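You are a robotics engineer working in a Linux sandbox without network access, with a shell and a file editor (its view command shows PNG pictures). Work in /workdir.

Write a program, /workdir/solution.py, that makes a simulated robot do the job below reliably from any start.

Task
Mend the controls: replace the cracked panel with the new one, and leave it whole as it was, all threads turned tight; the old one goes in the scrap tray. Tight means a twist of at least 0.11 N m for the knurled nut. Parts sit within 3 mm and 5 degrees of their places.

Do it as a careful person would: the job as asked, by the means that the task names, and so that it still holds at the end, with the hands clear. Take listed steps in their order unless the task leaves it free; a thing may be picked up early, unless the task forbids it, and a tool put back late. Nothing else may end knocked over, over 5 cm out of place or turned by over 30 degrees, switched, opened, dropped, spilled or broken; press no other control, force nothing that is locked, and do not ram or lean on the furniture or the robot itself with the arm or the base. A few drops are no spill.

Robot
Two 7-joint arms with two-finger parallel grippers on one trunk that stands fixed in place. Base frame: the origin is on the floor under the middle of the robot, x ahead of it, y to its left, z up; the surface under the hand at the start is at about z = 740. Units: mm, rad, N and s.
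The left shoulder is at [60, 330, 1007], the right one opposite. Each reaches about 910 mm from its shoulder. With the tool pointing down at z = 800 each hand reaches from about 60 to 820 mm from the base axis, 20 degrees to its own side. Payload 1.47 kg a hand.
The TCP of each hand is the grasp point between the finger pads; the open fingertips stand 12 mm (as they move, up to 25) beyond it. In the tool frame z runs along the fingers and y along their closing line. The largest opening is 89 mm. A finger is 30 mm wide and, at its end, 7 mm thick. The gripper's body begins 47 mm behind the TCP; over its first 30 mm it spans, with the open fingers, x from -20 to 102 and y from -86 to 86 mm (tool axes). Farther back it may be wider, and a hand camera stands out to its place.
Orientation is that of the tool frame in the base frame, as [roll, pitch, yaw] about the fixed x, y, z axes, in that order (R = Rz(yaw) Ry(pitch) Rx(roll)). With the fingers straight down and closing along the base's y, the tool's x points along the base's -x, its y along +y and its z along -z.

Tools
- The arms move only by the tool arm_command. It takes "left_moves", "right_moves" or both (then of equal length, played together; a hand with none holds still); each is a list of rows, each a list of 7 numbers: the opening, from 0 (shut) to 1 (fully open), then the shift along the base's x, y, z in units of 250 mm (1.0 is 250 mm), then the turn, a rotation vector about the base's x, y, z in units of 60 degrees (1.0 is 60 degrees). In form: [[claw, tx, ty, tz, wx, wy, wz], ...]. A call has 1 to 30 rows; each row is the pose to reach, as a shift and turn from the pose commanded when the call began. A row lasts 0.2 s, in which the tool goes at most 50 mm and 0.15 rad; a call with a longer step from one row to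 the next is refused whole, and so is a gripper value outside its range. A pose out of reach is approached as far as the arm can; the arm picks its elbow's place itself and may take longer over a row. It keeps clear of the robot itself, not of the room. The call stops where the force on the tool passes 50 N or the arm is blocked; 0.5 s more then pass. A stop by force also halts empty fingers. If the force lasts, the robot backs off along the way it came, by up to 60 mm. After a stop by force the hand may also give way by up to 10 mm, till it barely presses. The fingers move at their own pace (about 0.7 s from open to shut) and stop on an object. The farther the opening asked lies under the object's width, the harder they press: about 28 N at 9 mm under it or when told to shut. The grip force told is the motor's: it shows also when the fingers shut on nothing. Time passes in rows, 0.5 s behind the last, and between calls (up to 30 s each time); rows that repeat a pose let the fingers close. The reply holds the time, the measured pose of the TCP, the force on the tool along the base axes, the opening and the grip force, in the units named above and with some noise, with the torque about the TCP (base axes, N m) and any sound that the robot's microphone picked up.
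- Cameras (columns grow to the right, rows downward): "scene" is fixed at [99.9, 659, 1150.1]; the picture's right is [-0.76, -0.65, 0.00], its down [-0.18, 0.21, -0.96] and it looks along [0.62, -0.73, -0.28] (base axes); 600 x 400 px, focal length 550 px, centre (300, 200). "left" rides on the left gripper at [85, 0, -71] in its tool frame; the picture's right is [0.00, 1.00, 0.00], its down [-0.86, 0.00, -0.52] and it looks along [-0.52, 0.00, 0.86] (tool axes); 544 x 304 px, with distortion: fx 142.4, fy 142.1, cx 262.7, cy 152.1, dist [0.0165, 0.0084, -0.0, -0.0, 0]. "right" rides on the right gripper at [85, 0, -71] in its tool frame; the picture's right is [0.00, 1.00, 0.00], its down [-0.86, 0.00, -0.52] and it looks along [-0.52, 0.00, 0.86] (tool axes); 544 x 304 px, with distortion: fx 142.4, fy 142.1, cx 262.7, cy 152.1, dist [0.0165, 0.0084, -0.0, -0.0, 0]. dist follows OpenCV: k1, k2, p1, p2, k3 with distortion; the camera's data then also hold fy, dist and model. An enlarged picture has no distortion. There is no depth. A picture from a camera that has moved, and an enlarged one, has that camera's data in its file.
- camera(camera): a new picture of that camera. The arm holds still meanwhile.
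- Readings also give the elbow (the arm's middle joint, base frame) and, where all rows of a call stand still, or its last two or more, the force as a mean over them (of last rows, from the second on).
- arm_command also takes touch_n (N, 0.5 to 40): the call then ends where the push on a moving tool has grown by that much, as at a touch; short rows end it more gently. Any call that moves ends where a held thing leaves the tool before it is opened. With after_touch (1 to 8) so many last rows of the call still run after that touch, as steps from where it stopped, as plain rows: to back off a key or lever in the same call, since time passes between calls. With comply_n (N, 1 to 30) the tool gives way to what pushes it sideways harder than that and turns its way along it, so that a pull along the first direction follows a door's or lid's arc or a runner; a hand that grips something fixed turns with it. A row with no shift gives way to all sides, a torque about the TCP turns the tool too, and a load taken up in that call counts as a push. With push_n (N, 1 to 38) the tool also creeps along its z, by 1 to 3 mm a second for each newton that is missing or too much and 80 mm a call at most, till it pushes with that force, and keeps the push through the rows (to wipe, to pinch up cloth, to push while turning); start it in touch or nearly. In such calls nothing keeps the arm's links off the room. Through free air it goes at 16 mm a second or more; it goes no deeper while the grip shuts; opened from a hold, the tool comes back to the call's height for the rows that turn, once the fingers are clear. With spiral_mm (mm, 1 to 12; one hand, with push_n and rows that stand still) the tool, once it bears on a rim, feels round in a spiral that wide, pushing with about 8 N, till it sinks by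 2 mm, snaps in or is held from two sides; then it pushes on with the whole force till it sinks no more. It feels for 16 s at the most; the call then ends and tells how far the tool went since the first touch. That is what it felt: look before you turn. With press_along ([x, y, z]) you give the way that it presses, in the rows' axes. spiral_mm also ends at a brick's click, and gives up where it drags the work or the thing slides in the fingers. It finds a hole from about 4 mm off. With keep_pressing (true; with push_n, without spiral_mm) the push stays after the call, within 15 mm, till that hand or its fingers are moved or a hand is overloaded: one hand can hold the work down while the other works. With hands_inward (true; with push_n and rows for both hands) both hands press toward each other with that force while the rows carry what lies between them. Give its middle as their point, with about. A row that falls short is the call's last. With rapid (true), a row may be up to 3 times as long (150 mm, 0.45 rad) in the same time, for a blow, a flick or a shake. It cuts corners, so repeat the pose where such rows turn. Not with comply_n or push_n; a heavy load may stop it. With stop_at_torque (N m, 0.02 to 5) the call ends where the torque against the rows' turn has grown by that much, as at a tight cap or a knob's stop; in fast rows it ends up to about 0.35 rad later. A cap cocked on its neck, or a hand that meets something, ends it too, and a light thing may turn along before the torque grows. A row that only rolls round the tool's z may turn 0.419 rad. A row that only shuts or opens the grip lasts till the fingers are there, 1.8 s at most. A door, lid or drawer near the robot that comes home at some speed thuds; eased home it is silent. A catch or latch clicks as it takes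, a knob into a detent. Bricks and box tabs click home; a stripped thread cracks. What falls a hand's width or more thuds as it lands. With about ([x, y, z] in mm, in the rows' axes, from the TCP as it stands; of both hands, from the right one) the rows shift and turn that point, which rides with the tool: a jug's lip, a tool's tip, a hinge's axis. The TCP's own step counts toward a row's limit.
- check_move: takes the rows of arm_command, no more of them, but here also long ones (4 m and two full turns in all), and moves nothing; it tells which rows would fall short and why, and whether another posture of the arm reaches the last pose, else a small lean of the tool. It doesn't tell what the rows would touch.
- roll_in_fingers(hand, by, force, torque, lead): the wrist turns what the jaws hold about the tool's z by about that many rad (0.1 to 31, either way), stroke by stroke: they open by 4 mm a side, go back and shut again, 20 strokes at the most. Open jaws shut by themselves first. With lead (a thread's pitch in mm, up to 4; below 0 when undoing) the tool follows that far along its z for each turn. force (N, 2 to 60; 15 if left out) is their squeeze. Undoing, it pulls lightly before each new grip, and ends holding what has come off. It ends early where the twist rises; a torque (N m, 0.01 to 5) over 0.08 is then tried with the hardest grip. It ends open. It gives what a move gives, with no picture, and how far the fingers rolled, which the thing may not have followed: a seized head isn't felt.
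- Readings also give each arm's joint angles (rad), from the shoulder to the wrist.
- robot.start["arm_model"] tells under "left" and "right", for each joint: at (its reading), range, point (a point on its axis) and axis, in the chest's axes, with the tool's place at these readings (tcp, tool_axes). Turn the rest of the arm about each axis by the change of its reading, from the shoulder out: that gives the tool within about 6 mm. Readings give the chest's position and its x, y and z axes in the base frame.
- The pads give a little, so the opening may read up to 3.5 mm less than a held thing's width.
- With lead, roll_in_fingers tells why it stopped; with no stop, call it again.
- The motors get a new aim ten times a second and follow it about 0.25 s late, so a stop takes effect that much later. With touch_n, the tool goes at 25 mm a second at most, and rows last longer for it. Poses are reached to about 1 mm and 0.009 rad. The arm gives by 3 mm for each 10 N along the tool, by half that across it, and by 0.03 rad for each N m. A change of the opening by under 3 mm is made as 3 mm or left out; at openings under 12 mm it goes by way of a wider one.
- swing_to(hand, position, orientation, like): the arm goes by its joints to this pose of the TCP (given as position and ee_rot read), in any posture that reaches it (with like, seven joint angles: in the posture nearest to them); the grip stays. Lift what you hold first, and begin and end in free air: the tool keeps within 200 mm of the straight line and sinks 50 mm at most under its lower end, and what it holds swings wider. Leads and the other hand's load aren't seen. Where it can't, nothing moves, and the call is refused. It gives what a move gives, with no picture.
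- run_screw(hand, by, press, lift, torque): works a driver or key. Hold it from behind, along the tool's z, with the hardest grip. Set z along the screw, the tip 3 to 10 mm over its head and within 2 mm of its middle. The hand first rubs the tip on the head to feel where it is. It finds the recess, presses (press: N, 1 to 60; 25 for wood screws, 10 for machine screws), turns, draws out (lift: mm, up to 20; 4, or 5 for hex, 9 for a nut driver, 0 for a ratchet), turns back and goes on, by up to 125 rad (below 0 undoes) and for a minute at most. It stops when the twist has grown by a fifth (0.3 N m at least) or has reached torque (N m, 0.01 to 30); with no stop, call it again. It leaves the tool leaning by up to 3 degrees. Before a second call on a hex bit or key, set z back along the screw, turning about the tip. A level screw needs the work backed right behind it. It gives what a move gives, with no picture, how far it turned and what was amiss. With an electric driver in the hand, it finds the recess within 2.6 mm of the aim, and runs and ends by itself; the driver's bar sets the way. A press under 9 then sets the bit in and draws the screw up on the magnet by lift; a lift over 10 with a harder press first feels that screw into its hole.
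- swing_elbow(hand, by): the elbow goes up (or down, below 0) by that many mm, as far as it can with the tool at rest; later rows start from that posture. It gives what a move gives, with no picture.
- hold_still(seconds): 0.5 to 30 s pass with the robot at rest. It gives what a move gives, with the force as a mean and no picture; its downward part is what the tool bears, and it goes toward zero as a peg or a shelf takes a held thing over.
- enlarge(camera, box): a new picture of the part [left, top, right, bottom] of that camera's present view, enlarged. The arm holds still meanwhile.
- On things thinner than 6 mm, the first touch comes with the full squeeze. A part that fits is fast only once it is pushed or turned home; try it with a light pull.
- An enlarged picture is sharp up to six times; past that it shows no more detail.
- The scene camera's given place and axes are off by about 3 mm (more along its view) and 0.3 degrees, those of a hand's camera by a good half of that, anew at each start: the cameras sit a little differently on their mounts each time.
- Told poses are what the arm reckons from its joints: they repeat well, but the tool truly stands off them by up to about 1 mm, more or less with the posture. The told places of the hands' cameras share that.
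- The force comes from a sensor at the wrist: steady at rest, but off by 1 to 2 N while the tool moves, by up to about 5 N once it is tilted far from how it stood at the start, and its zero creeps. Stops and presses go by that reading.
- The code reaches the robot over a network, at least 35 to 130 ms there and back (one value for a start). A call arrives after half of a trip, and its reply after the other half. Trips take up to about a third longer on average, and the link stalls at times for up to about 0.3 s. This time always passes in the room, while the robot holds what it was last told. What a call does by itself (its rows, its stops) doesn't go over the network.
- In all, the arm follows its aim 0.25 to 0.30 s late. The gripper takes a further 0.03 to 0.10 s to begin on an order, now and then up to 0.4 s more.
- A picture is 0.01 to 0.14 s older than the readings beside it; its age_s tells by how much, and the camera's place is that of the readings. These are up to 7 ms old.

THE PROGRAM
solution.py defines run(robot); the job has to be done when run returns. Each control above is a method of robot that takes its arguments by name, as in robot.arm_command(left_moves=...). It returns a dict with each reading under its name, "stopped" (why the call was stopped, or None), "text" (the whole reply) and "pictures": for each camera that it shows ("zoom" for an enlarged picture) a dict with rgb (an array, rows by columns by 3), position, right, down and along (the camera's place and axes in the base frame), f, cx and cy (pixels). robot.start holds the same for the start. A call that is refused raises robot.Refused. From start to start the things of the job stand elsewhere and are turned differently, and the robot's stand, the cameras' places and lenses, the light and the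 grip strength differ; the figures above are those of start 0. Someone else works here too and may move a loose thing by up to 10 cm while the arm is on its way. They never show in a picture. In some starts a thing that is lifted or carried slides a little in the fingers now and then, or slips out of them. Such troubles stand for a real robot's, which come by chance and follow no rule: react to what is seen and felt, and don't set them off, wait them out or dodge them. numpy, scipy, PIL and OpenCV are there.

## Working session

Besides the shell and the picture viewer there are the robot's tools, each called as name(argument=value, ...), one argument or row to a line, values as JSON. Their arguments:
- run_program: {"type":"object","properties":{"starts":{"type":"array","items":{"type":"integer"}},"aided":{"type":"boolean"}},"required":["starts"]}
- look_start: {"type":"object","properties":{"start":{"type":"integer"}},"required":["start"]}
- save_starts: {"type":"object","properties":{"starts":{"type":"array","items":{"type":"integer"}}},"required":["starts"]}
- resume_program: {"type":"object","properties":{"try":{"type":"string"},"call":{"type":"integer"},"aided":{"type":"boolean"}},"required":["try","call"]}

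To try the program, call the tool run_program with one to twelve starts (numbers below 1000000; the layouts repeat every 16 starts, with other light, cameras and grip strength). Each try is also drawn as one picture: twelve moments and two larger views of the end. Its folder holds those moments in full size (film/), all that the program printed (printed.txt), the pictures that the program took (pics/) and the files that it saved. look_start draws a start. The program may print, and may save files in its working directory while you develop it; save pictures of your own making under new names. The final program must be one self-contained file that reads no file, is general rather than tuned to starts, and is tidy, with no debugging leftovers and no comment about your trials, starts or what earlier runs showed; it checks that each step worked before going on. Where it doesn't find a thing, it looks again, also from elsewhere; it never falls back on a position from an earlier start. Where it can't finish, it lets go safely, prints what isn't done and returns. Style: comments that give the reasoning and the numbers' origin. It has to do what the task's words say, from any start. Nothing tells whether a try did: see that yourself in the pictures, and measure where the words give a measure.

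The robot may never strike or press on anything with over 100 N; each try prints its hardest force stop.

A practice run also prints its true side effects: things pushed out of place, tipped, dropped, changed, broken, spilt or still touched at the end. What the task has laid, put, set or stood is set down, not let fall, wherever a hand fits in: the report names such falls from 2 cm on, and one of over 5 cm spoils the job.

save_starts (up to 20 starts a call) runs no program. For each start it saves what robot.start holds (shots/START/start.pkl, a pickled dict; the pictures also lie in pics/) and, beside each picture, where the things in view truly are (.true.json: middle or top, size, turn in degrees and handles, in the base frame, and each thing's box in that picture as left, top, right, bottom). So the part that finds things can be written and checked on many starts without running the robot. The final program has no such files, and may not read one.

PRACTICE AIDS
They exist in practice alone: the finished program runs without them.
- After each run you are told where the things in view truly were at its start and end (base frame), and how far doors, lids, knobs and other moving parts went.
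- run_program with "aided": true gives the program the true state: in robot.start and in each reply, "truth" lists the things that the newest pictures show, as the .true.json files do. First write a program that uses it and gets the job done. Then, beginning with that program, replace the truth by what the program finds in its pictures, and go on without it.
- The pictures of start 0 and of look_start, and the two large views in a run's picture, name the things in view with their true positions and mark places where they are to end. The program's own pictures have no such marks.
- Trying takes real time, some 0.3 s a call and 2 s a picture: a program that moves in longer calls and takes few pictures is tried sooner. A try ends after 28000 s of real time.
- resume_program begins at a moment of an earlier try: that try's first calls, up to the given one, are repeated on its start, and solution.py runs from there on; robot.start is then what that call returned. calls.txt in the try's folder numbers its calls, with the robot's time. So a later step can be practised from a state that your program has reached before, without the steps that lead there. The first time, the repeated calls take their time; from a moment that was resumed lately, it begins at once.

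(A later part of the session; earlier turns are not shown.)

```bash
cd /workdir && cat src/a_head.py src/c_arm.py
```

```text
"""Replace the guitar's cracked control panel.

The work follows the leaflet backwards and then forwards: pull off the two knobs
and the switch tip, undo the three nuts, lay the cracked panel in the scrap tray,
lower the new panel over the posts, turn the nuts tight, and press the knobs and
the tip on till they click.  Loose parts wait on the bench meanwhile.

The left hand does the looking and the fine work; the right one, which is nearer
to the tray, takes the cracked panel away.  Every step checks its result and can
start over from whatever state a slip or a moved part has left behind.

Units: mm, N, N m, rad.
"""
from collections import namedtuple
from contextlib import suppress
from functools import partial
from itertools import product

import cv2
import numpy as np
from scipy.ndimage import binary_fill_holes
from scipy.optimize import least_squares
from scipy.spatial import cKDTree
from scipy.spatial.transform import Rotation

# ---- The things, as measured in close pictures and by touch -------------------
BENCH_Z = 740.0                       # as told; replaced by the height that is felt
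BODY_H = 40.0                         # the guitar's top over the bench
PANEL_L, PANEL_W, PANEL_H = 160.0, 42.0, 8.0
HOLES = np.array([-54.0, 6.0, 56.0])  # from a panel's middle: knob, knob, switch
HOLE_R = 4.5
TRAY_L, TRAY_W, TRAY_H, TRAY_FLOOR = 210.0, 95.0, 25.0, 4.0
# Heights over the guitar's top.  A cap that is home has its foot at the thread's top.
THREAD_TOP, SHAFT_TOP = 16.0, 28.0
SHAFT_R, THREAD_R = [2.95, 2.95, 2.2], 3.9
PITCH = 1.25
KNOB_DISC_R = 7.53                    # a knob bears a bright disc on its black top

# `grip` is the TCP's height over a held thing's foot: the fingertips end 2.6 mm
# short of a cap's foot and 1 mm short of the others'.  `sure` is the share of its
# outline that must show as edges: halfway between the thing and its look-alikes.
Kind = namedtuple("Kind", "name width height grip sure")
KNOB = Kind("knob", 22.8, 18.0, 28.0, 0.48)
TIP = Kind("switch tip", 12.4, 21.0, 28.0, 0.48)
NUT = Kind("nut", 16.2, 6.0, 26.4, 0.32)
OLD_PANEL = Kind("cracked panel", PANEL_W, PANEL_H, 24.8, 0.42)
NEW_PANEL = Kind("new panel", PANEL_W, PANEL_H, 24.8, 0.42)
CAPS = [KNOB, KNOB, TIP]

# ---- The robot ----------------------------------------------------------------
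FULL_GAP = 88.8
PAD_HALF_WIDTH = 15.0
JAW_ROOM = 11.0                       # by how much the jaws open wider than what they take
# The fingers swing on links: how far the tips stand beyond the TCP at each opening.
TIP_GAPS = [0.0, 12.0, 23.0, 30.0, 42.0, 60.0, 88.8]
TIP_LENGTHS = [24.3, 25.3, 25.4, 25.0, 23.8, 21.2, 12.4]
# From the arm model: the wrist lies 247 behind the TCP and 76 off the tool's axis,
# and at most 649 from the shoulder; a nearly straight elbow tracks badly.
WRIST_BACK, WRIST_SIDE, WRIST_REACH = 247.0, 76.0, 630.0
CAMERA_SIDE = 85.0
# The last joint's windings at which the camera looks away from the robot, and toward it.
OUTWARD, INWARD = 0.65, 3.75
UP = np.array([0.0, 0.0, 1.0])


class Mishap(Exception):
    """A step went wrong in a way that another try may mend."""


class Unfinished(Exception):
    """The job cannot go on."""


class Part:
    """A thing to be handled, and what is known of its whereabouts."""

    def __init__(self, kind, post=None, fitted=True):
        self.kind, self.post = kind, post
        self.fitted = fitted      # it is in its place on the guitar
        self.parked = False       # it was left standing on the bench
        self.centre = None        # where it was last seen or held
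        self.axis = UP            # toward its top; on a panel, toward the switch's hole
        self.failed_grips = []    # places and yaws tried since it was last held

    def lying(self):
        return abs(self.axis[2]) < 0.5


def tip_length(gap):
    return float(np.interp(gap, TIP_GAPS, TIP_LENGTHS))


def heading(angle):
    return np.array([np.cos(angle), np.sin(angle), 0.0])


def bearing(vector):
    return float(np.arctan2(vector[1], vector[0]))


def unit(vector):
    return vector / np.linalg.norm(vector)


def wrap(angle):
    return (angle + np.pi) % (2 * np.pi) - np.pi


def at(point, z):
    return np.array([point[0], point[1], z], float)


def apart(a, b):
    """Distance as seen from above."""
    return float(np.hypot(a[0] - b[0], a[1] - b[1]))


def grid(pitch, count):
    """Level offsets, up to `count` steps each way, the nearest first."""
    steps = range(-count, count + 1)
    return sorted((pitch * np.array([x, y, 0.0]) for x in steps for y in steps), key=np.linalg.norm)


def tool_axes(yaw, lean=0.0):
    """Fingers down.  heading(yaw) points away from the hand's camera, the jaws
    close across it, and a lean takes the wrist that way."""
    return Rotation.from_euler("yz", [lean, yaw]).as_matrix() @ np.diag([-1.0, 1.0, -1.0])


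# ---- One arm ------------------------------------------------------------------
class Arm:
    """Every move is reckoned from the measured pose, so errors do not add up."""

    def __init__(self, robot, side):
        self.robot, self.side = robot, side
        self.sign = 1.0 if side == "left" else -1.0
        self.shoulder = np.array([60.0, 330.0 * self.sign, 1007.0])
        self.load = None          # the Part in the jaws
        self.opening, self.lean = FULL_GAP, 0.0
        self.read(robot.start)
        picture = robot.start["pictures"][side]
        self.mount, self.grey = np.zeros(6), bench_grey(picture, self.position)
        self.lens = {key: value for key, value in picture.items() if key != "rgb"}
        self.lens_pose = (self.position, self.axes)

    def read(self, reply):
        self.position = np.array(reply[self.side + "_position"], float)
        self.axes = Rotation.from_euler("xyz", reply[self.side + "_ee_rot"]).as_matrix()
        self.force = np.array(reply[self.side + "_force"], float)
        self.gap = float(reply[self.side + "_finger_gap"])
        self.last_joint = float(reply[self.side + "_joint angles"][6])
        self.elbow = np.array(reply[self.side + "_elbow"], float)
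        self.yaw = bearing(self.axes[:, 1]) - np.pi / 2
        self.stopped = reply.get("stopped") or ""
        return reply

    def winding(self, position, yaw):
        """How far the last joint is wound there, 0 to 2 pi; it reads about 3.2 less."""
        return (self.sign * (yaw - bearing(position - self.shoulder))) % (2 * np.pi)

    def yaw_for(self, position, winding):
        return bearing(position - self.shoulder) + self.sign * winding

    def easy_yaw(self, position, yaw):
        """The nearest yaw that keeps the last joint off its stops."""
        return self.yaw_for(position, np.clip(self.winding(position, yaw), 0.4, 2 * np.pi - 0.4))

    def spare_reach(self, position, yaw, lean=0.0):
        """What is left of the arm's reach at this pose; below 0 where it can't go."""
        if abs(self.winding(position, yaw) - np.pi) > 2.8:
            return -np.inf
        along = tool_axes(yaw, lean)[:, 2]
        span = position - WRIST_BACK * along - self.shoulder
        axial = span @ along
        radial = np.linalg.norm(span - axial * along)
        return WRIST_REACH - np.hypot(radial - WRIST_SIDE, axial)

    def command(self, steps, **options):
        """Play rows of (shift, rotation vector) at the present opening."""
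        rows = [[self.opening / FULL_GAP, *map(float, np.r_[shift / 250.0, turn / (np.pi / 3)])]
                for shift, turn in steps]
        self.read(self.robot.arm_command(**{self.side + "_moves": rows}, **options))
        if self.load:
            kind = self.load.kind
            self.load.centre = self.position + self.axes[:, 2] * (kind.grip - kind.height / 2)
            if "left the tool" in self.stopped or self.gap < 2.0:
                self.load = None
                raise Mishap(f"the {kind.name} slipped out of the fingers")

    def expect_free(self):
        # In free air the force reads up to about 6 N.
        if self.stopped or np.linalg.norm(self.force) > 12:
            raise Mishap(f"the {self.side} hand met something on its way")

    def glide(self, position, yaw, gain):
        """That share of a straight move; the turn goes the way the last joint allows."""
        turn = wrap(yaw - self.yaw)
        if abs(turn) > 0.1:
            wound = self.last_joint + 3.2
            wound += wrap(self.winding(self.position, self.yaw) - wound)
            swing = wrap(bearing(position - self.shoulder) - bearing(self.position - self.shoulder))
            turn = self.sign * (self.winding(position, yaw) - wound) + swing
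        # Turning about the upright keeps a load level; about the tool, it saves reach.
        turn = turn * (UP if self.load else -self.axes[:, 2])
        whole = Rotation.from_matrix(tool_axes(yaw, self.lean) @ self.axes.T)
        tilt = (whole * Rotation.from_rotvec(-turn)).as_rotvec()
        shift = position - self.position
        # A row may go 50 mm and 0.15 rad, and 22 such rows turn by less than pi.
        # Loads go slowly, so that one that slips is not flung away.
        count = int(max(np.linalg.norm(shift) / (15 if self.load else 40), np.linalg.norm(turn + tilt) / 0.135)) + 1
        shares = gain * np.arange(1, min(count, 22) + 1) / count
        turns = [Rotation.from_rotvec(tilt * share) * Rotation.from_rotvec(turn * share) for share in shares]
        steps = [(shift * share, rotation.as_rotvec()) for share, rotation in zip(shares, turns)]
        # Rows at rest let the arm settle: a picture is older than the readings.
        self.command(steps + steps[-1:] * 3)

    def move(self, position, yaw=None, lean=0.0, within=2.5, short=2.5):
        """Go through free air, keeping yaw and lean if no yaw is given.

        It corrects until the TCP is `within` that many mm, and at last puts up with
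        `short` more.  The joints stick and then overshoot, so small errors are halved.
        """
        if yaw is None:
            yaw = self.yaw
        else:
            self.lean = lean
        for attempt in range(8):
            miss = np.linalg.norm((position - self.position) * [1.0, 1.0, 0.6])
            slant = Rotation.from_matrix(tool_axes(yaw, self.lean) @ self.axes.T).magnitude()
            if miss < within and slant < 0.007 + within / 200:
                return
            if attempt < 7:
                # A wide turn that three glides have not made needs a less stretched arm.
                nearer = 80 * heading(bearing(self.shoulder - position)) * (attempt == 3 and slant > 0.3)
                self.glide(position + nearer, yaw, 0.55 if miss < 1.5 and slant < 0.02 else 1.0)
                self.expect_free()
        if miss > within + short or slant > short / 50:
            raise Mishap(f"the {self.side} hand does not get to {np.round(position)}")

    def raise_elbow(self):
        """A steep lean swings the elbow out to the side, where it stays and costs reach."""
        sideways = heading(bearing(self.position - self.shoulder) + np.pi / 2)
        if abs((self.elbow - self.shoulder) @ sideways) > 120:
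            self.read(self.robot.swing_elbow(hand=self.side, by=300))

    def follow(self, way):
        """Go through free air along close points."""
        self.command([(point - self.position, np.zeros(3)) for point in way])
        self.expect_free()
        self.move(way[-1])

    def shift(self, rise, stride=1.0, rest=0, **options):
        """Go straight up or down by `stride` a row, and stand still for `rest` rows."""
        count = int(np.clip(np.ceil(abs(rise) / stride), 1, 30 - rest))
        shares = np.minimum(np.arange(1, count + rest + 1) / count, 1.0)
        self.command([(UP * rise * share, np.zeros(3)) for share in shares], **options)

    def press(self, force, **options):
        self.shift(0.0, rest=9, push_n=force, **options)

    def feel_down(self, z, force, stride=1.0):
        """Sink toward that height; tells whether something was touched on the way."""
        self.shift(z - self.position[2], stride, touch_n=force)
        return bool(self.stopped)

    def set_gap(self, gap, **options):
        self.load = None
        gap = float(min(gap, FULL_GAP))
        if abs(gap - self.opening) > 1.0:
            self.opening = gap
            self.shift(0.0, rest=2, **options)

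    def grasp(self, part, **options):
        self.set_gap(0.0, **options)
        # It may be held across or lengthwise, and the pads give by up to 3.5 mm.
        sizes = part.kind.width, part.kind.height
        if not min(sizes) - 3.5 < self.gap < np.hypot(*sizes) + 2.0:
            raise Mishap(f"the jaws did not get the {part.kind.name}")
        self.load, part.fitted = part, False

    def roll(self, by, **options):
        """Roll what is between the jaws, and tell how far."""
        reply = self.read(self.robot.roll_in_fingers(hand=self.side, by=float(by), **options))
        self.opening = 0.0 if "still held" in self.stopped else self.gap
        return float(reply["fingers rolled"])

    def look(self):
        reply = self.robot.camera(camera=self.side)
        return View(reply["pictures"][self.side], self.mount, self.grey)

    def look_at(self, points, margin):
        """An enlarged picture of these points with that many mm around them."""
        position, axes = self.lens_pose
        carry = self.axes @ axes.T
        now = {key: carry @ self.lens[key] for key in ("right", "down", "along")}
        now["position"] = self.position + carry @ (self.lens["position"] - position)
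        view = View({**self.lens, **now, "dist": None}, self.mount)
        uv = view.project(points)
        pad = np.array([[margin / max(view.pixel_size(point), 0.1)] for point in points])
        low, high = (uv - pad).min(0), (uv + pad).max(0)
        # The camera's own proportions, at six times at the most: more adds no detail.
        frame = np.array([544.0, 304.0])
        size = frame * np.clip(((high - low) / frame).max(), 1 / 6, 1.0)
        corner = np.clip((low + high - size) / 2, 0.0, frame - size)
        box = [int(round(value)) for value in (*corner, *(corner + size))]
        reply = self.robot.enlarge(camera=self.side, box=box)
        return View(reply["pictures"]["zoom"], self.mount, self.grey)
```

```bash
cd /workdir && cat src/e_hands.py
```

```text
# ---- Taking things up and setting them down -----------------------------------
class Hands(Scene):
    def retire(self, arm):
        """Wait at the arm's own side, out of the other's way and pictures."""
        place = np.array([300.0, 480.0 * arm.sign, 1050.0])
        if apart(arm.position, place) > 20:
            arm.move(at(arm.position, max(arm.position[2], self.bench + 200)), within=10)
            arm.move(place, arm.yaw_for(place, 1.6), within=10)

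    def rise(self, arm):
        if arm.position[2] < self.overhead(arm.position)[2] - 5:
            arm.move(self.overhead(arm.position))

    def release(self, arm):
        """Open by enough to leave whatever lies between the jaws, and go straight up."""
        if arm.position[2] < self.overhead(arm.position)[2] - 5:
            arm.set_gap(arm.gap + 12)
            self.rise(arm)

    def clear_hands(self):
        """From any state to empty hands in free air, with the right one out of the way."""
        for arm in (self.right, self.left):
            if arm.load is None:
                self.release(arm)
            elif arm is self.right or arm.load in (self.old_panel, self.new_panel):
                self.lay_aside(arm)
            else:
                self.park(arm.load)
        self.retire(self.right)

    def approach(self, arm, place, yaw, lean, gap):
        """Come over a place, with the other hand out of the way; a steep lean comes last."""
        self.retire(self.left if arm is self.right else self.right)
        arm.move(self.overhead(place), yaw, lean if abs(lean) < 0.3 else 0.0, within=1.5)
        arm.set_gap(gap)
        arm.move(self.overhead(place), yaw, lean, within=1.5)

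    def take(self, arm, part, place, yaw, lean=0.0, width=None, lift=18, **options):
        """Come down around a thing, shut the jaws and draw it slowly upward."""
        part.parked = False
        part.failed_grips.append((place, yaw))
        self.approach(arm, place, yaw, lean, (width or part.kind.width) + JAW_ROOM)
        if arm.feel_down(place[2] + 8, 5.0, 5.0) or arm.feel_down(place[2] + 1, 4.0, 2.0):
            raise Mishap(f"the fingers met something on their way to the {part.kind.name}")
        arm.move(place, within=0.5)
        arm.grasp(part, **options)
        part.failed_grips = []
        arm.shift(lift, 2.0, **options)

    def set_down(self, arm, z, force=2.0):
        """Lower the load to where the TCP is due at that height, and let go once it bears."""
        # It may have slid in the fingers, so the touch can come early or late.
        arm.feel_down(z + 12, 6.0, 5.0)
        if not arm.feel_down(z - 8, force):
            raise Mishap(f"the {arm.load.kind.name} finds nothing to rest on")
        note("set down", arm.load.kind.name, arm.position[2] - z)
        self.release(arm)

    # ---- Small parts
    def carry(self, place):
        """Bring the held part over a place, keeping low: if it slips, it won't bounce far."""
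        arm = self.left
        obstacles = self.obstacles(arm.load)
        way = np.linspace(arm.position, place, min(int(apart(arm.position, place) / 10) + 2, 30))
        # The part's foot goes 5 mm over all that is within the pads' 30 mm, and slopes down
        # from there; a part that has strayed unseen is 25 mm high at the most.
        beyond = np.maximum(np.linalg.norm(way[:, None, :2] - obstacles[:, :2], axis=2) - 30, 0.0)
        way[:, 2] = np.maximum((obstacles[:, 2] - 1.5 * beyond).max(1), self.bench + 25) + 5 + KNOB.grip
        arm.move(way[0])
        arm.move(way[0], self.work_yaw())
        arm.follow(way)

    def park(self, part):
        """Stand the held part on the bench in front of its post."""
        yaw, grip = self.work_yaw(), UP * part.kind.grip
        spot = self.free_spot(part, self.post(part.post) + 135 * self.front(), 52, lambda spot: [(spot + grip, yaw)])
        self.carry(spot)
        self.set_down(self.left, (spot + grip)[2])
        part.centre = at(part.centre, self.bench + part.kind.height / 2)
        if not self.stands(part):
            raise Mishap(f"the {part.kind.name} does not stand where it was put")

    def grips(self, arm, part):
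        """The ways to take a loose part from above as it lies, each with a cost: best is
        the plainest one that leaves the fingers room and has not failed before."""
        kind, obstacles = part.kind, self.obstacles(part)
        height = NUT.grip - kind.width / 2 if part.lying() else kind.grip - kind.height / 2
        for turn in np.radians(np.arange(-180, 180, 15)):
            yaw = turn + (bearing(part.axis) if part.lying() else self.work_yaw())
            askew = turn * part.lying()
            width = kind.width * abs(np.cos(askew)) + kind.height * abs(np.sin(askew))
            # Next to a wall, the part goes between the pads' edges instead of their middles.
            for offset in (0, 6, -6, 11, -11):
                place = part.centre + UP * height + heading(yaw) * offset
                if arm.spare_reach(place, yaw) > 0:
                    failed = sum(apart(place, other) < 4 and abs(np.sin(yaw - tried)) < 0.2
                                 for other, tried in part.failed_grips)
                    crowded = self.crowding(obstacles, width + JAW_ROOM, place, yaw)
                    awkward = (abs(offset) / 2 + 4 * abs(np.sin(askew)) + 4 * abs(np.sin(2 * askew))
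                               + abs(wrap(yaw - self.work_yaw())))
                    yield 100 * failed + 10 * crowded + awkward, place, yaw, width

    def pick(self, part):
        """Take a loose part with the left hand; beyond its reach, the right one helps."""
        grips = [(cost + 150 * (arm is self.right), arm, *grip)
                 for arm in (self.left, self.right) for cost, *grip in self.grips(arm, part)]
        if not grips:
            raise Unfinished(f"the {part.kind.name} lies out of reach")
        cost, arm, place, yaw, width = min(grips, key=lambda grip: grip[0])
        note("pick", part.kind.name, arm.side, cost, (place - part.centre)[:2], np.degrees(wrap(yaw)), width)
        self.take(arm, part, place, yaw, width=width)
        if arm is self.right:
            raise Mishap(f"the {part.kind.name} must first be laid within reach")

    def turn_over(self, part):
        """Bring a fallen part one step nearer to standing.

        The hand takes it leaning 58 degrees toward its top and lets it go leaning 32
        the other way, as far as the camera clears the bench.  That needs room and a
        top that points sideways, so the part is first laid down that way.
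        """
        arm, kind, centre = self.left, part.kind, part.centre
        side = self.direction + np.pi * (np.sin(self.direction) < 0)
        taking, leaving = np.radians(58), np.radians(-32)
        height = kind.width / 2 if part.lying() else kind.height / 2

        def pose(spot, yaw, lean):
            """A pad's corner is 1 mm over the bench, and the part's centre 2.5 mm inside its end."""
            tips = 1.0 + PAD_HALF_WIDTH * np.sin(abs(lean))
            along = (height - 1.0 - PAD_HALF_WIDTH * np.sin(taking) - 2.5 * np.cos(taking)) / np.sin(taking)
            axes = tool_axes(yaw, lean)
            return at(spot - along * axes[:, 0] + 2.5 * axes[:, 2], self.bench + tips) - 25.4 * axes[:, 2], yaw, lean

        spot = self.free_spot(part, self.middle + 170 * self.front(), 60,
                              lambda spot: [pose(spot, side, taking), pose(spot, side, leaving),
                                            (spot + UP * kind.grip, side + np.pi)])
        yaw = bearing(part.axis) if part.lying() else side
        if kind is NUT and np.cos(yaw - side) < 0:
            yaw += np.pi
        if apart(centre, spot) > 30 or abs(wrap(yaw - side)) > 0.45:
            self.pick(part)
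            yaw = arm.easy_yaw(spot, arm.yaw + side - yaw) if part.lying() else self.work_yaw()
            self.carry(spot)
            arm.move(arm.position, yaw)
            self.set_down(arm, self.bench + NUT.grip)
        else:
            self.take(arm, part, *pose(centre, yaw, taking))
            place, _, _ = pose(centre, yaw, leaving)
            arm.move(place + UP * 25, yaw, leaving)
            self.set_down(arm, place[2])
            arm.move(self.overhead(centre), yaw)
            part.centre = centre

    def fetch(self, part):
        """Take up a loose part, wherever and however it has come to lie."""
        # A knob on its head needs three calls of turn_over; the rest is for parts that roll.
        for _ in range(8):
            if not (part.parked and self.stands(part)):
                self.search(part)
            if part.axis[2] > 0.5:
                self.pick(part)
                return
            self.turn_over(part)
        raise Mishap(f"the {part.kind.name} does not stay upright")

    # ---- Panels
    @staticmethod
    def panel_pose(centre, axis, grip):
        """TCP, yaw and lean for holding a panel there, with the pads' lowest corner
        1 mm over its underside.  A grip is (station, lean, end toward the camera)."""
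        station, lean, end = grip
        yaw = bearing(axis * end)
        clear = 1.0 + PAD_HALF_WIDTH * (np.sin(abs(lean)) + abs(axis[2]))
        tips = centre + axis * station + UP * (clear - PANEL_H / 2)
        return tips - tool_axes(yaw, lean)[:, 2] * tip_length(PANEL_W), yaw, lean

    def plan_grip(self, arm, panel, *goals):
        """The cost of the least awkward grip with which the arm reaches a panel where it
        lies and at the goal, a centre and an axis; and that grip."""
        obstacles = np.zeros((0, 3)) if panel.fitted else self.obstacles(panel)
        plans = [(np.inf, None)]
        for grip in product((0, 15, -15, 30, -30, 40, -40), np.radians([0, 5, -5, 10, -10, 15, -15]), (1, -1)):
            poses = [self.panel_pose(centre + UP * lift, axis, grip)
                     for centre, axis in ((panel.centre, panel.axis), *goals) for lift in (0, 80)]
            if min(arm.spare_reach(*pose) for pose in poses) > 0:
                crowded = self.crowding(obstacles, PANEL_W + JAW_ROOM, *poses[0])
                plans.append((30 * np.log1p(crowded) + abs(grip[0]) / 4 + abs(np.degrees(grip[1])), grip))
        return min(plans, key=lambda plan: plan[0])

    def take_panel(self, arm, panel, goals):
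        """Lift a panel with a grip that serves at one of the goals, and return both.  If
        there is none, or only a poor one, either hand first lays the panel elsewhere."""
        plans = [(rank * 20, *self.plan_grip(arm, panel, goal), arm, goal) for rank, goal in enumerate(goals)]
        plans += [(120, *self.plan_grip(helper, panel), helper, None) for helper in (self.left, self.right)]
        _, _, grip, arm, goal = min(plans, key=lambda plan: plan[0] + plan[1])
        if grip is None:
            raise Unfinished(f"the {panel.kind.name} lies out of reach")
        note("grip", grip, arm.side, [round(plan[0] + plan[1], 0) for plan in plans])
        pose = self.panel_pose(panel.centre, panel.axis, grip)
        if not panel.fitted and any(apart(pose[0], place) < 45 for place, _ in panel.failed_grips):
            self.draw_out(arm, panel, *pose)
            raise Mishap(f"the {panel.kind.name} first had to be slid into the open")
        # Giving way sideways keeps the guitar from being dragged by its posts.
        self.take(arm, panel, *pose, lift=34, comply_n=2)
        if goal is None:
            raise Mishap(f"the {panel.kind.name} must first be laid within reach")
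        self.rise(arm)
        return grip, goal

    def draw_out(self, arm, panel, place, yaw, lean):
        """Where the fingers find no room beside a fallen panel, press them on it and slide it away."""
        obstacles = self.obstacles(panel) - panel.centre
        obstacles = obstacles[obstacles[:, 2] > -2]

        def beside(shift, length, width):
            along, across = (abs((obstacles - shift) @ way) for way in (panel.axis, np.cross(UP, panel.axis)))
            return ((along < length / 2) & (across < width / 2)).sum()

        # Least in its way, then most room for the fingers, then nearest to the open bench.
        way = min(grid(15, 3)[1:], key=lambda way: 5 * sum(beside(way * share, 150, 38) for share in (0.5, 1.0))
                  + beside(way, 60, 80) + apart(panel.centre + way, self.staging()) / 10)
        panel.failed_grips = []
        self.approach(arm, place, yaw, lean, 0.0)
        if arm.feel_down(place[2] - 5, 3.0, 3.0):
            arm.command([(way * share, np.zeros(3)) for share in np.clip(np.arange(-3, 16) / 15, 0, 1)],
                        push_n=6, press_along=[0, 0, -1])
            note("drawn", way, arm.force, arm.stopped[:60])

    def lay_aside(self, arm):
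        """Lay the load on the bench where both hands reach it and a panel has room."""
        load = arm.load
        spot = self.free_spot(load, self.staging(), PANEL_L / 2 + 40, lambda spot: [(spot + UP * 25, self.work_yaw())])
        load.axis = heading(arm.easy_yaw(spot, arm.yaw))
        self.lower_panel(arm, *self.panel_pose(spot + UP * PANEL_H / 2, load.axis, (0, arm.lean, 1)))

    def lower_panel(self, arm, place, yaw, lean):
        self.rise(arm)
        arm.move(self.overhead(place), yaw, lean)
        # A panel that hangs askew swings level in the pads under about 3 N.
        self.set_down(arm, place[2], force=5.0)
```

```bash
cd /workdir && cat src/f_job.py src/z_dev.py
```

```text
# ---- The steps of the job -----------------------------------------------------
class Job(Hands):
    def prepare(self):
        self.survey()
        self.feel_bench()
        self.calibrate()
        self.map_fixtures()
        self.locate_panel(self.new_panel)

    def feel_bench(self):
        """All heights are reckoned from the bench, and pictures alone don't give that."""
        arm, yaw = self.left, self.work_yaw()
        spot = self.free_spot(None, self.middle + 135 * self.front(), 52, lambda spot: [(spot + UP * 25, yaw)])
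        arm.set_gap(30)
        arm.move(self.overhead(spot), yaw)
        length = tip_length(arm.gap)
        if arm.feel_down(spot[2] + length + 12, 6.0, 5.0) or not arm.feel_down(spot[2] + length - 12, 2.0):
            raise Mishap("the bench is not felt where it should be")
        self.bench = arm.position[2] - length
        self.middle = at(self.middle, self.bench + BODY_H)
        self.rise(arm)

    # ---- Taking apart
    def remove(self, part):
        """Take a cap or nut off its post and park it."""
        if part.fitted and part.kind is NUT:
            self.undo(part)
        elif part.fitted:
            self.locate_posts(part.post)
            self.take(self.left, part, self.post(part.post, THREAD_TOP + part.kind.grip), self.work_yaw())
        elif not part.parked:
            self.fetch(part)
        self.clear_hands()

    def roll_nut(self, nut, height, by, **options):
        """One spell of rolling a nut that stands that high over the panel.

        The hand creeps upward as it rolls, till the pads ride off the nut.  So spells
        are short, and each begins with the fingertips up to 2 mm below the nut's foot.
        """
        arm = self.left
        tips = max(height - 2.0, 1.0)
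        # Going down, the hand follows the thread only as far as the panel leaves room.
        lead = -PITCH if by < 0 else float(np.clip((tips - 1.0) * 2 * np.pi / by, 0.01, PITCH))
        arm.set_gap(NUT.width + 9)
        place = self.post(nut.post, PANEL_H + tips + tip_length(NUT.width))
        if arm.position[2] > place[2] + 10:
            arm.move(self.overhead(place), within=1.5)
            if arm.feel_down(place[2] + 1, 4.0, 3.0):
                raise Mishap("the fingers met something on their way to the nut")
        arm.move(place, within=0.6)
        rolled = arm.roll(by, lead=lead, **options)
        if "nothing" in arm.stopped:
            raise Mishap("the jaws lost the nut")
        return rolled

    def undo(self, nut):
        arm = self.left
        height = self.nut_height(nut)
        # The thread is 8 mm long, which is five spells of a turn and a half.
        for _ in range(8):
            rolled = self.roll_nut(nut, height, -3 * np.pi, force=25, torque=0.5)
            if "still held" in arm.stopped:
                arm.grasp(nut)
                arm.shift(18, 2.0)
                return
            height = min(height + abs(rolled) * PITCH / (2 * np.pi), THREAD_TOP - PANEL_H)
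        raise Mishap("the nut does not come off")

    def scrap_old_panel(self):
        """One that has slipped into the tray is taken up again and laid down properly."""
        arm, panel = self.right, self.old_panel
        self.locate_tray()
        if panel.fitted:
            self.locate_posts(1)
            panel.centre, panel.axis = self.seat()
        else:
            self.locate_panel(panel)
        floor, direction = self.tray
        ways = sorted((heading(direction), -heading(direction)), key=lambda way: -way[0])
        grip, goal = self.take_panel(arm, panel, [(floor + UP * PANEL_H / 2, way) for way in ways])
        self.lower_panel(arm, *self.panel_pose(*goal, grip))
        self.retire(arm)
        self.locate_panel(panel)
        if apart(panel.centre, floor) > 30 or panel.centre[2] > floor[2] + PANEL_H:
            raise Mishap("the cracked panel does not lie in the tray")

    # ---- Putting together
    def slide_on(self, z, slack):
        """Lower the load over its posts, till the TCP is within `slack` of that height.

        It may catch on the shafts' ends and again on the threads' shoulders.  A yielding
        push comes first, as feeling around drags the guitar once the load is on.
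        """
        arm = self.left
        arm.feel_down(z - 4, 3.0)
        note("on", arm.load.kind.name, arm.position[2] - z, arm.stopped[:20], p=arm.position)
        for way in ({"comply_n": 1}, {"spiral_mm": 3}) * 2:
            if arm.position[2] > z + slack:
                arm.press(8, press_along=[0, 0, -1], **way)
                note("worked", way, arm.position[2] - z, arm.position[:2] - LOG[-2]["k"]["p"][:2], arm.force, p=arm.position)
        if arm.position[2] > z + slack:
            raise Mishap(f"the {arm.load.kind.name} does not go on")

    def press_home(self, part, top):
        """The pads can slide under a push, so the shut fingertips feel whether a part's
        top is at its height, and press it if not; a cap's catch lies 4 mm higher."""
        arm, due = self.left, top + UP * tip_length(0)
        arm.set_gap(0)
        for _ in range(3):
            arm.move(self.overhead(due), self.work_yaw(), within=0.8)
            if not arm.feel_down(due[2] - 4, 3.0) or arm.position[2] > due[2] + 12:
                part.fitted = False
                raise Mishap(f"the {part.kind.name} is not in its place")
            note("top", part.kind.name, arm.position - due, arm.force)
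            if arm.position[2] < due[2] + 1.0:
                self.rise(arm)
                return
            arm.press(28, comply_n=2)
        raise Mishap(f"the {part.kind.name} does not go home")

    def put_on_posts(self, panel):
        arm = self.left
        # A panel that has slipped may lie on the shafts and hide them.
        if apart(panel.centre, self.middle) > 100:
            self.locate_posts(1)
        self.locate_panel(panel)
        grip, (centre, axis) = self.take_panel(arm, panel, [self.seat()])
        seat, yaw, lean = self.panel_pose(centre, axis, grip)
        arm.move(self.overhead(seat), yaw, lean, within=1.0)

        # The holes leave 0.6 mm around the threads: see how the panel sits in the hand.
        goal = self.middle + UP * PANEL_H
        top = goal + arm.position - seat
        view = arm.look_at([top + axis * station for station in (-60, 60)], 30)
        top, along, score = find_held_panel(view, top, axis)
        note("holes in hand", top - (goal + arm.position - seat), np.degrees(along[2]), score)
        if score < panel.kind.sure:
            raise Mishap("the new panel has shifted in the fingers")
        turn = Rotation.from_rotvec(np.cross(along, axis))
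        seat, axes = goal + turn.apply(arm.position - top), turn.as_matrix() @ arm.axes
        yaw = bearing(axes[:, 1]) - np.pi / 2
        arm.move(self.overhead(seat), yaw, -np.arcsin(axes[:, 2] @ heading(yaw)))
        arm.move(seat + UP * (SHAFT_TOP + 4), within=0.4)
        self.slide_on(seat[2], 5.0)
        self.release(arm)
        panel.fitted, (panel.centre, panel.axis) = True, self.seat()

    def fit_new_panel(self):
        if not self.new_panel.fitted:
            self.put_on_posts(self.new_panel)
        self.press_home(self.new_panel, (self.post(0, PANEL_H) + self.post(1, PANEL_H)) / 2)

    def put_on_post(self, part, slack):
        """Lower a part over its shaft, till its foot is within `slack` of the thread's top."""
        arm, kind = self.left, part.kind
        self.locate_posts(part.post)
        self.fetch(part)
        self.carry(self.post(part.post))

        # The jaws centre it one way; the picture tells where it sits along the pads.
        centre = part.centre
        view = arm.look_at([centre], 25)
        slides = [arm.axes[:, 0] * 8, arm.axes[:, 1] * 0.5]
        fit = match(view, part_outline(kind, centre - view.eye), centre, slides)
        offset = (fit.place - centre) @ arm.axes[:, 0]
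        note("held", kind.name, offset, fit.score)
        if fit.score < 0.8 * kind.sure or abs(offset) > 2.5:
            raise Mishap(f"the {kind.name} has shifted in the fingers")
        seat = self.post(part.post, THREAD_TOP + kind.grip) - offset * arm.axes[:, 0]
        arm.move(seat + UP * (SHAFT_TOP - THREAD_TOP + 3), within=0.4)
        self.slide_on(seat[2], slack)
        part.fitted = True

    def fit_nut(self, nut):
        if nut.fitted:
            height = self.nut_height(nut)
        else:
            self.put_on_post(nut, 4.0)
            height = THREAD_TOP - PANEL_H
        # 0.16 N m is well over the 0.11 asked for and just under what the pads hold;
        # where they slip first and the twist never gets there, a little less will do.
        stops = 0
        for torque in [0.16] * 8 + [0.145] * 2 + [0.13] * 2:
            rolled = self.roll_nut(nut, height, 3 * np.pi if height > 0.5 else 3, force=20, torque=torque)
            height = max(height - rolled * PITCH / (2 * np.pi), 0.0)
            # A stop counts once a fresh grip gets no farther.
            stops = stops + 1 if "rose to the torque" in self.left.stopped else 0
            if stops > 1 and rolled < 1.5:
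                break
        self.release(self.left)
        if self.nut_height(nut) > 1.5:
            self.undo(nut)
            raise Mishap("the nut did not run down its thread")
        if not stops:
            raise Mishap("the nut does not get tight")

    def fit_cap(self, cap):
        arm = self.left
        if cap.fitted:
            self.locate_posts(cap.post)
        else:
            self.put_on_post(cap, 8.0)
            # Caps click home at about 15 N.
            arm.press(20, comply_n=2)
            note("pushed", arm.force)
            self.release(arm)
        self.press_home(cap, self.post(cap.post, THREAD_TOP + cap.kind.height))

    def finish(self):
        """With the caps back on, the posts' outline is that of the whole controls."""
        self.left.set_gap(FULL_GAP)
        self.locate_posts(1)
        self.retire(self.left)

    def steps(self):
        def each(text, action, parts):
            return [(text.format(f"{part.kind.name} at post {part.post + 1}"), partial(action, part)) for part in parts]

        return [("find the controls", self.prepare),
                *each("pull off the {}", self.remove, self.caps),
                *each("undo the {}", self.remove, self.nuts),
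                ("lay the cracked panel in the scrap tray", self.scrap_old_panel),
                ("put on the new panel", self.fit_new_panel),
                *each("turn the {} tight", self.fit_nut, self.nuts),
                *each("press on the {}", self.fit_cap, self.caps),
                ("look the work over", self.finish)]

    def persist(self, step):
        for _ in range(16):
            try:
                self.clear_hands()
                step()
                return
            except Mishap as mishap:
                print(f"Once more, as {mishap}.")
        raise Unfinished("one step has failed again and again")

    def give_up(self):
        """Set down what is held, if that can still be done, and take the hands away."""
        for action in (self.clear_hands, self.clear_hands, partial(self.release, self.left),
                       partial(self.retire, self.left)):
            try:
                action()
            except (Mishap, Unfinished, self.left.robot.Refused) as trouble:
                print(f"While letting go: {trouble}.")


def run(robot):
    job = Job(robot)
    steps = job.steps()
    for number, (_, step) in enumerate(steps):
        try:
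            job.persist(step)
        except (Unfinished, robot.Refused) as trouble:
            job.give_up()
            print(f"Stopped, as {trouble}. Not done: " + "; ".join(text for text, _ in steps[number:]) + ".")
            return
    print("The new panel is on, its nuts are tight, the caps are home and the old panel is in the tray.")


# ======== DEV ONLY ========
import pickle, traceback, time, base64
np.set_printoptions(precision=2, suppress=True, linewidth=220)
LOG, TXT, DEV = [], [], {"n": 0, "truth": [], "clock": 0}
def fmt(v):
    if isinstance(v, (list, tuple)): return "[" + " ".join(fmt(x) for x in v) + "]"
    if isinstance(v, float): return f"{v:.3f}" if abs(v) < 1 else f"{v:.2f}"
    return str(v)
def note(tag, *a, **k):
    TXT.append(f"#{DEV['n']} ** {tag} " + " ".join(fmt(x) for x in a))
    LOG.append(dict(note=tag, n=DEV["n"], a=a, k=k))
class Spy:
    def __init__(s, robot):
        s.robot, s.start, s.Refused = robot, robot.start, robot.Refused
    def __getattr__(s, name):
        def call(**k):
            r = getattr(s.robot, name)(**k)
            DEV["n"] += 1; DEV["clock"] = r.get("clock")
            if "truth" in r: DEV["truth"] = r["truth"]
            side = k.get("hand") or k.get("camera") or ("left" if "left_moves" in k else "right")
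            if name in ("camera", "enlarge"):
                TXT.append(f"#{DEV['n']} {name} {k}")
                LOG.append(dict(call=name, n=DEV["n"], side=side, opts=k, reply={a: b for a, b in r.items() if a not in ("pictures", "text")}))
                return r
            rows = k.get(side + "_moves")
            opts = {a: b for a, b in k.items() if not a.endswith("_moves") and a not in ("hand", "camera")}
            extra = [l for l in r["text"].split("\n") if not l.startswith(("left_", "right_", "left joints", "right joints", "chest", "clock", "stopped", "truth")) and name not in ("camera", "enlarge")]
            R = Rotation.from_euler("xyz", r[side + "_ee_rot"]).as_matrix()
            TXT.append(f"#{DEV['n']} {r.get('clock')} {name[:4]} {side[0]} {len(rows) if rows else ''} {np.array(rows[-1][1:4]) * 250 if rows else ''} {opts or ''} p={np.array(r[side + '_position'])} yaw={np.degrees(wrap(bearing(R[:, 1]) - np.pi / 2)):.1f} t={(R[:2, 2] * 1000).round()} f={np.array(r[side + '_force'])} gap={r[side + '_finger_gap']} {(r['stopped'] or '')[:130]} {str(extra)[:260] if extra else ''}")
            LOG.append(dict(call=name, n=DEV["n"], side=side, opts=opts, reply={a: b for a, b in r.items() if a not in ("pictures", "text")}))
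            return r
        return call
def things(name):
    return [t for t in DEV["truth"] if name in t["name"] and "centre" in t]
def dev_off(name, point):
    T = things(name.split()[-1] if "panel" not in name else name)
    if not T: return "notruth"
    t = min(T, key=lambda t: np.linalg.norm(np.array(t["centre"]) - point))
    return f"off{(point - np.array(t['centre'])).round(1)} tilt{t['tilt']} yaw{t['yaw']:.0f}"
def snapshot(job):
    keep = lambda o: {k: v for k, v in o.__dict__.items() if k not in ("robot", "left", "right")}
    return pickle.dumps(plain((keep(job), keep(job.left), keep(job.right))))
KINDS = {k.name: k for k in (KNOB, TIP, NUT, OLD_PANEL, NEW_PANEL)}
def plain(o):
    if isinstance(o, Kind): return ("__kind", o.name)
    if isinstance(o, Part): return ("__part", plain(o.__dict__))
    if isinstance(o, dict): return {plain(k): plain(v) for k, v in o.items()}
    if type(o) in (list, tuple): return type(o)(plain(x) for x in o)
    return o
def rich(o):
    if type(o) is tuple and len(o) == 2 and isinstance(o[0], str) and o[0] == "__kind": return KINDS[o[1]]
    if type(o) is tuple and len(o) == 2 and isinstance(o[0], str) and o[0] == "__part":
        v = Part.__new__(Part); v.__dict__.update(rich(o[1])); return v
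    if isinstance(o, dict): return {rich(k): rich(v) for k, v in o.items()}
    if type(o) in (list, tuple): return type(o)(rich(x) for x in o)
    return o
_print = print
def print(*a):
    note("SAY", *a)
def run(robot):
    spy = Spy(robot); snaps = {}; number = -1
    try:
        if RESUME:
            first, DEV["n"], blob = RESUME
            job = Job.__new__(Job); job.left, job.right = Arm.__new__(Arm), Arm.__new__(Arm)
            for o, d in zip((job, job.left, job.right), rich(pickle.loads(base64.b64decode(blob)))): o.__dict__.update(d)
            job.left.robot = job.right.robot = spy
        else:
            first, job = 0, Job(spy)
        DEV["job"] = job
        for number, (name, step) in enumerate(job.steps()):
            if number < first: continue
            TXT.append(f"#{DEV['n']} ==== {number} {name}"); snaps[number] = (DEV["n"], snapshot(job))
            if number == STOP: break
            job.persist(step)
            open("log.txt", "w").write("\n".join(TXT))
        _print("DEV done", number, DEV["n"], sum("SAY" in l for l in TXT), "mishaps")
    except Exception as e:
        TXT.append(traceback.format_exc()); _print("DEV FAIL", number, DEV["n"], repr(e)[:200])
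        try:
            spy.camera(camera="left"); spy.camera(camera="scene")
        except Exception: pass
    open("log.txt", "w").write("\n".join(TXT))
    pickle.dump(dict(log=plain(LOG), snaps=snaps), open("log.pkl", "wb"))
```

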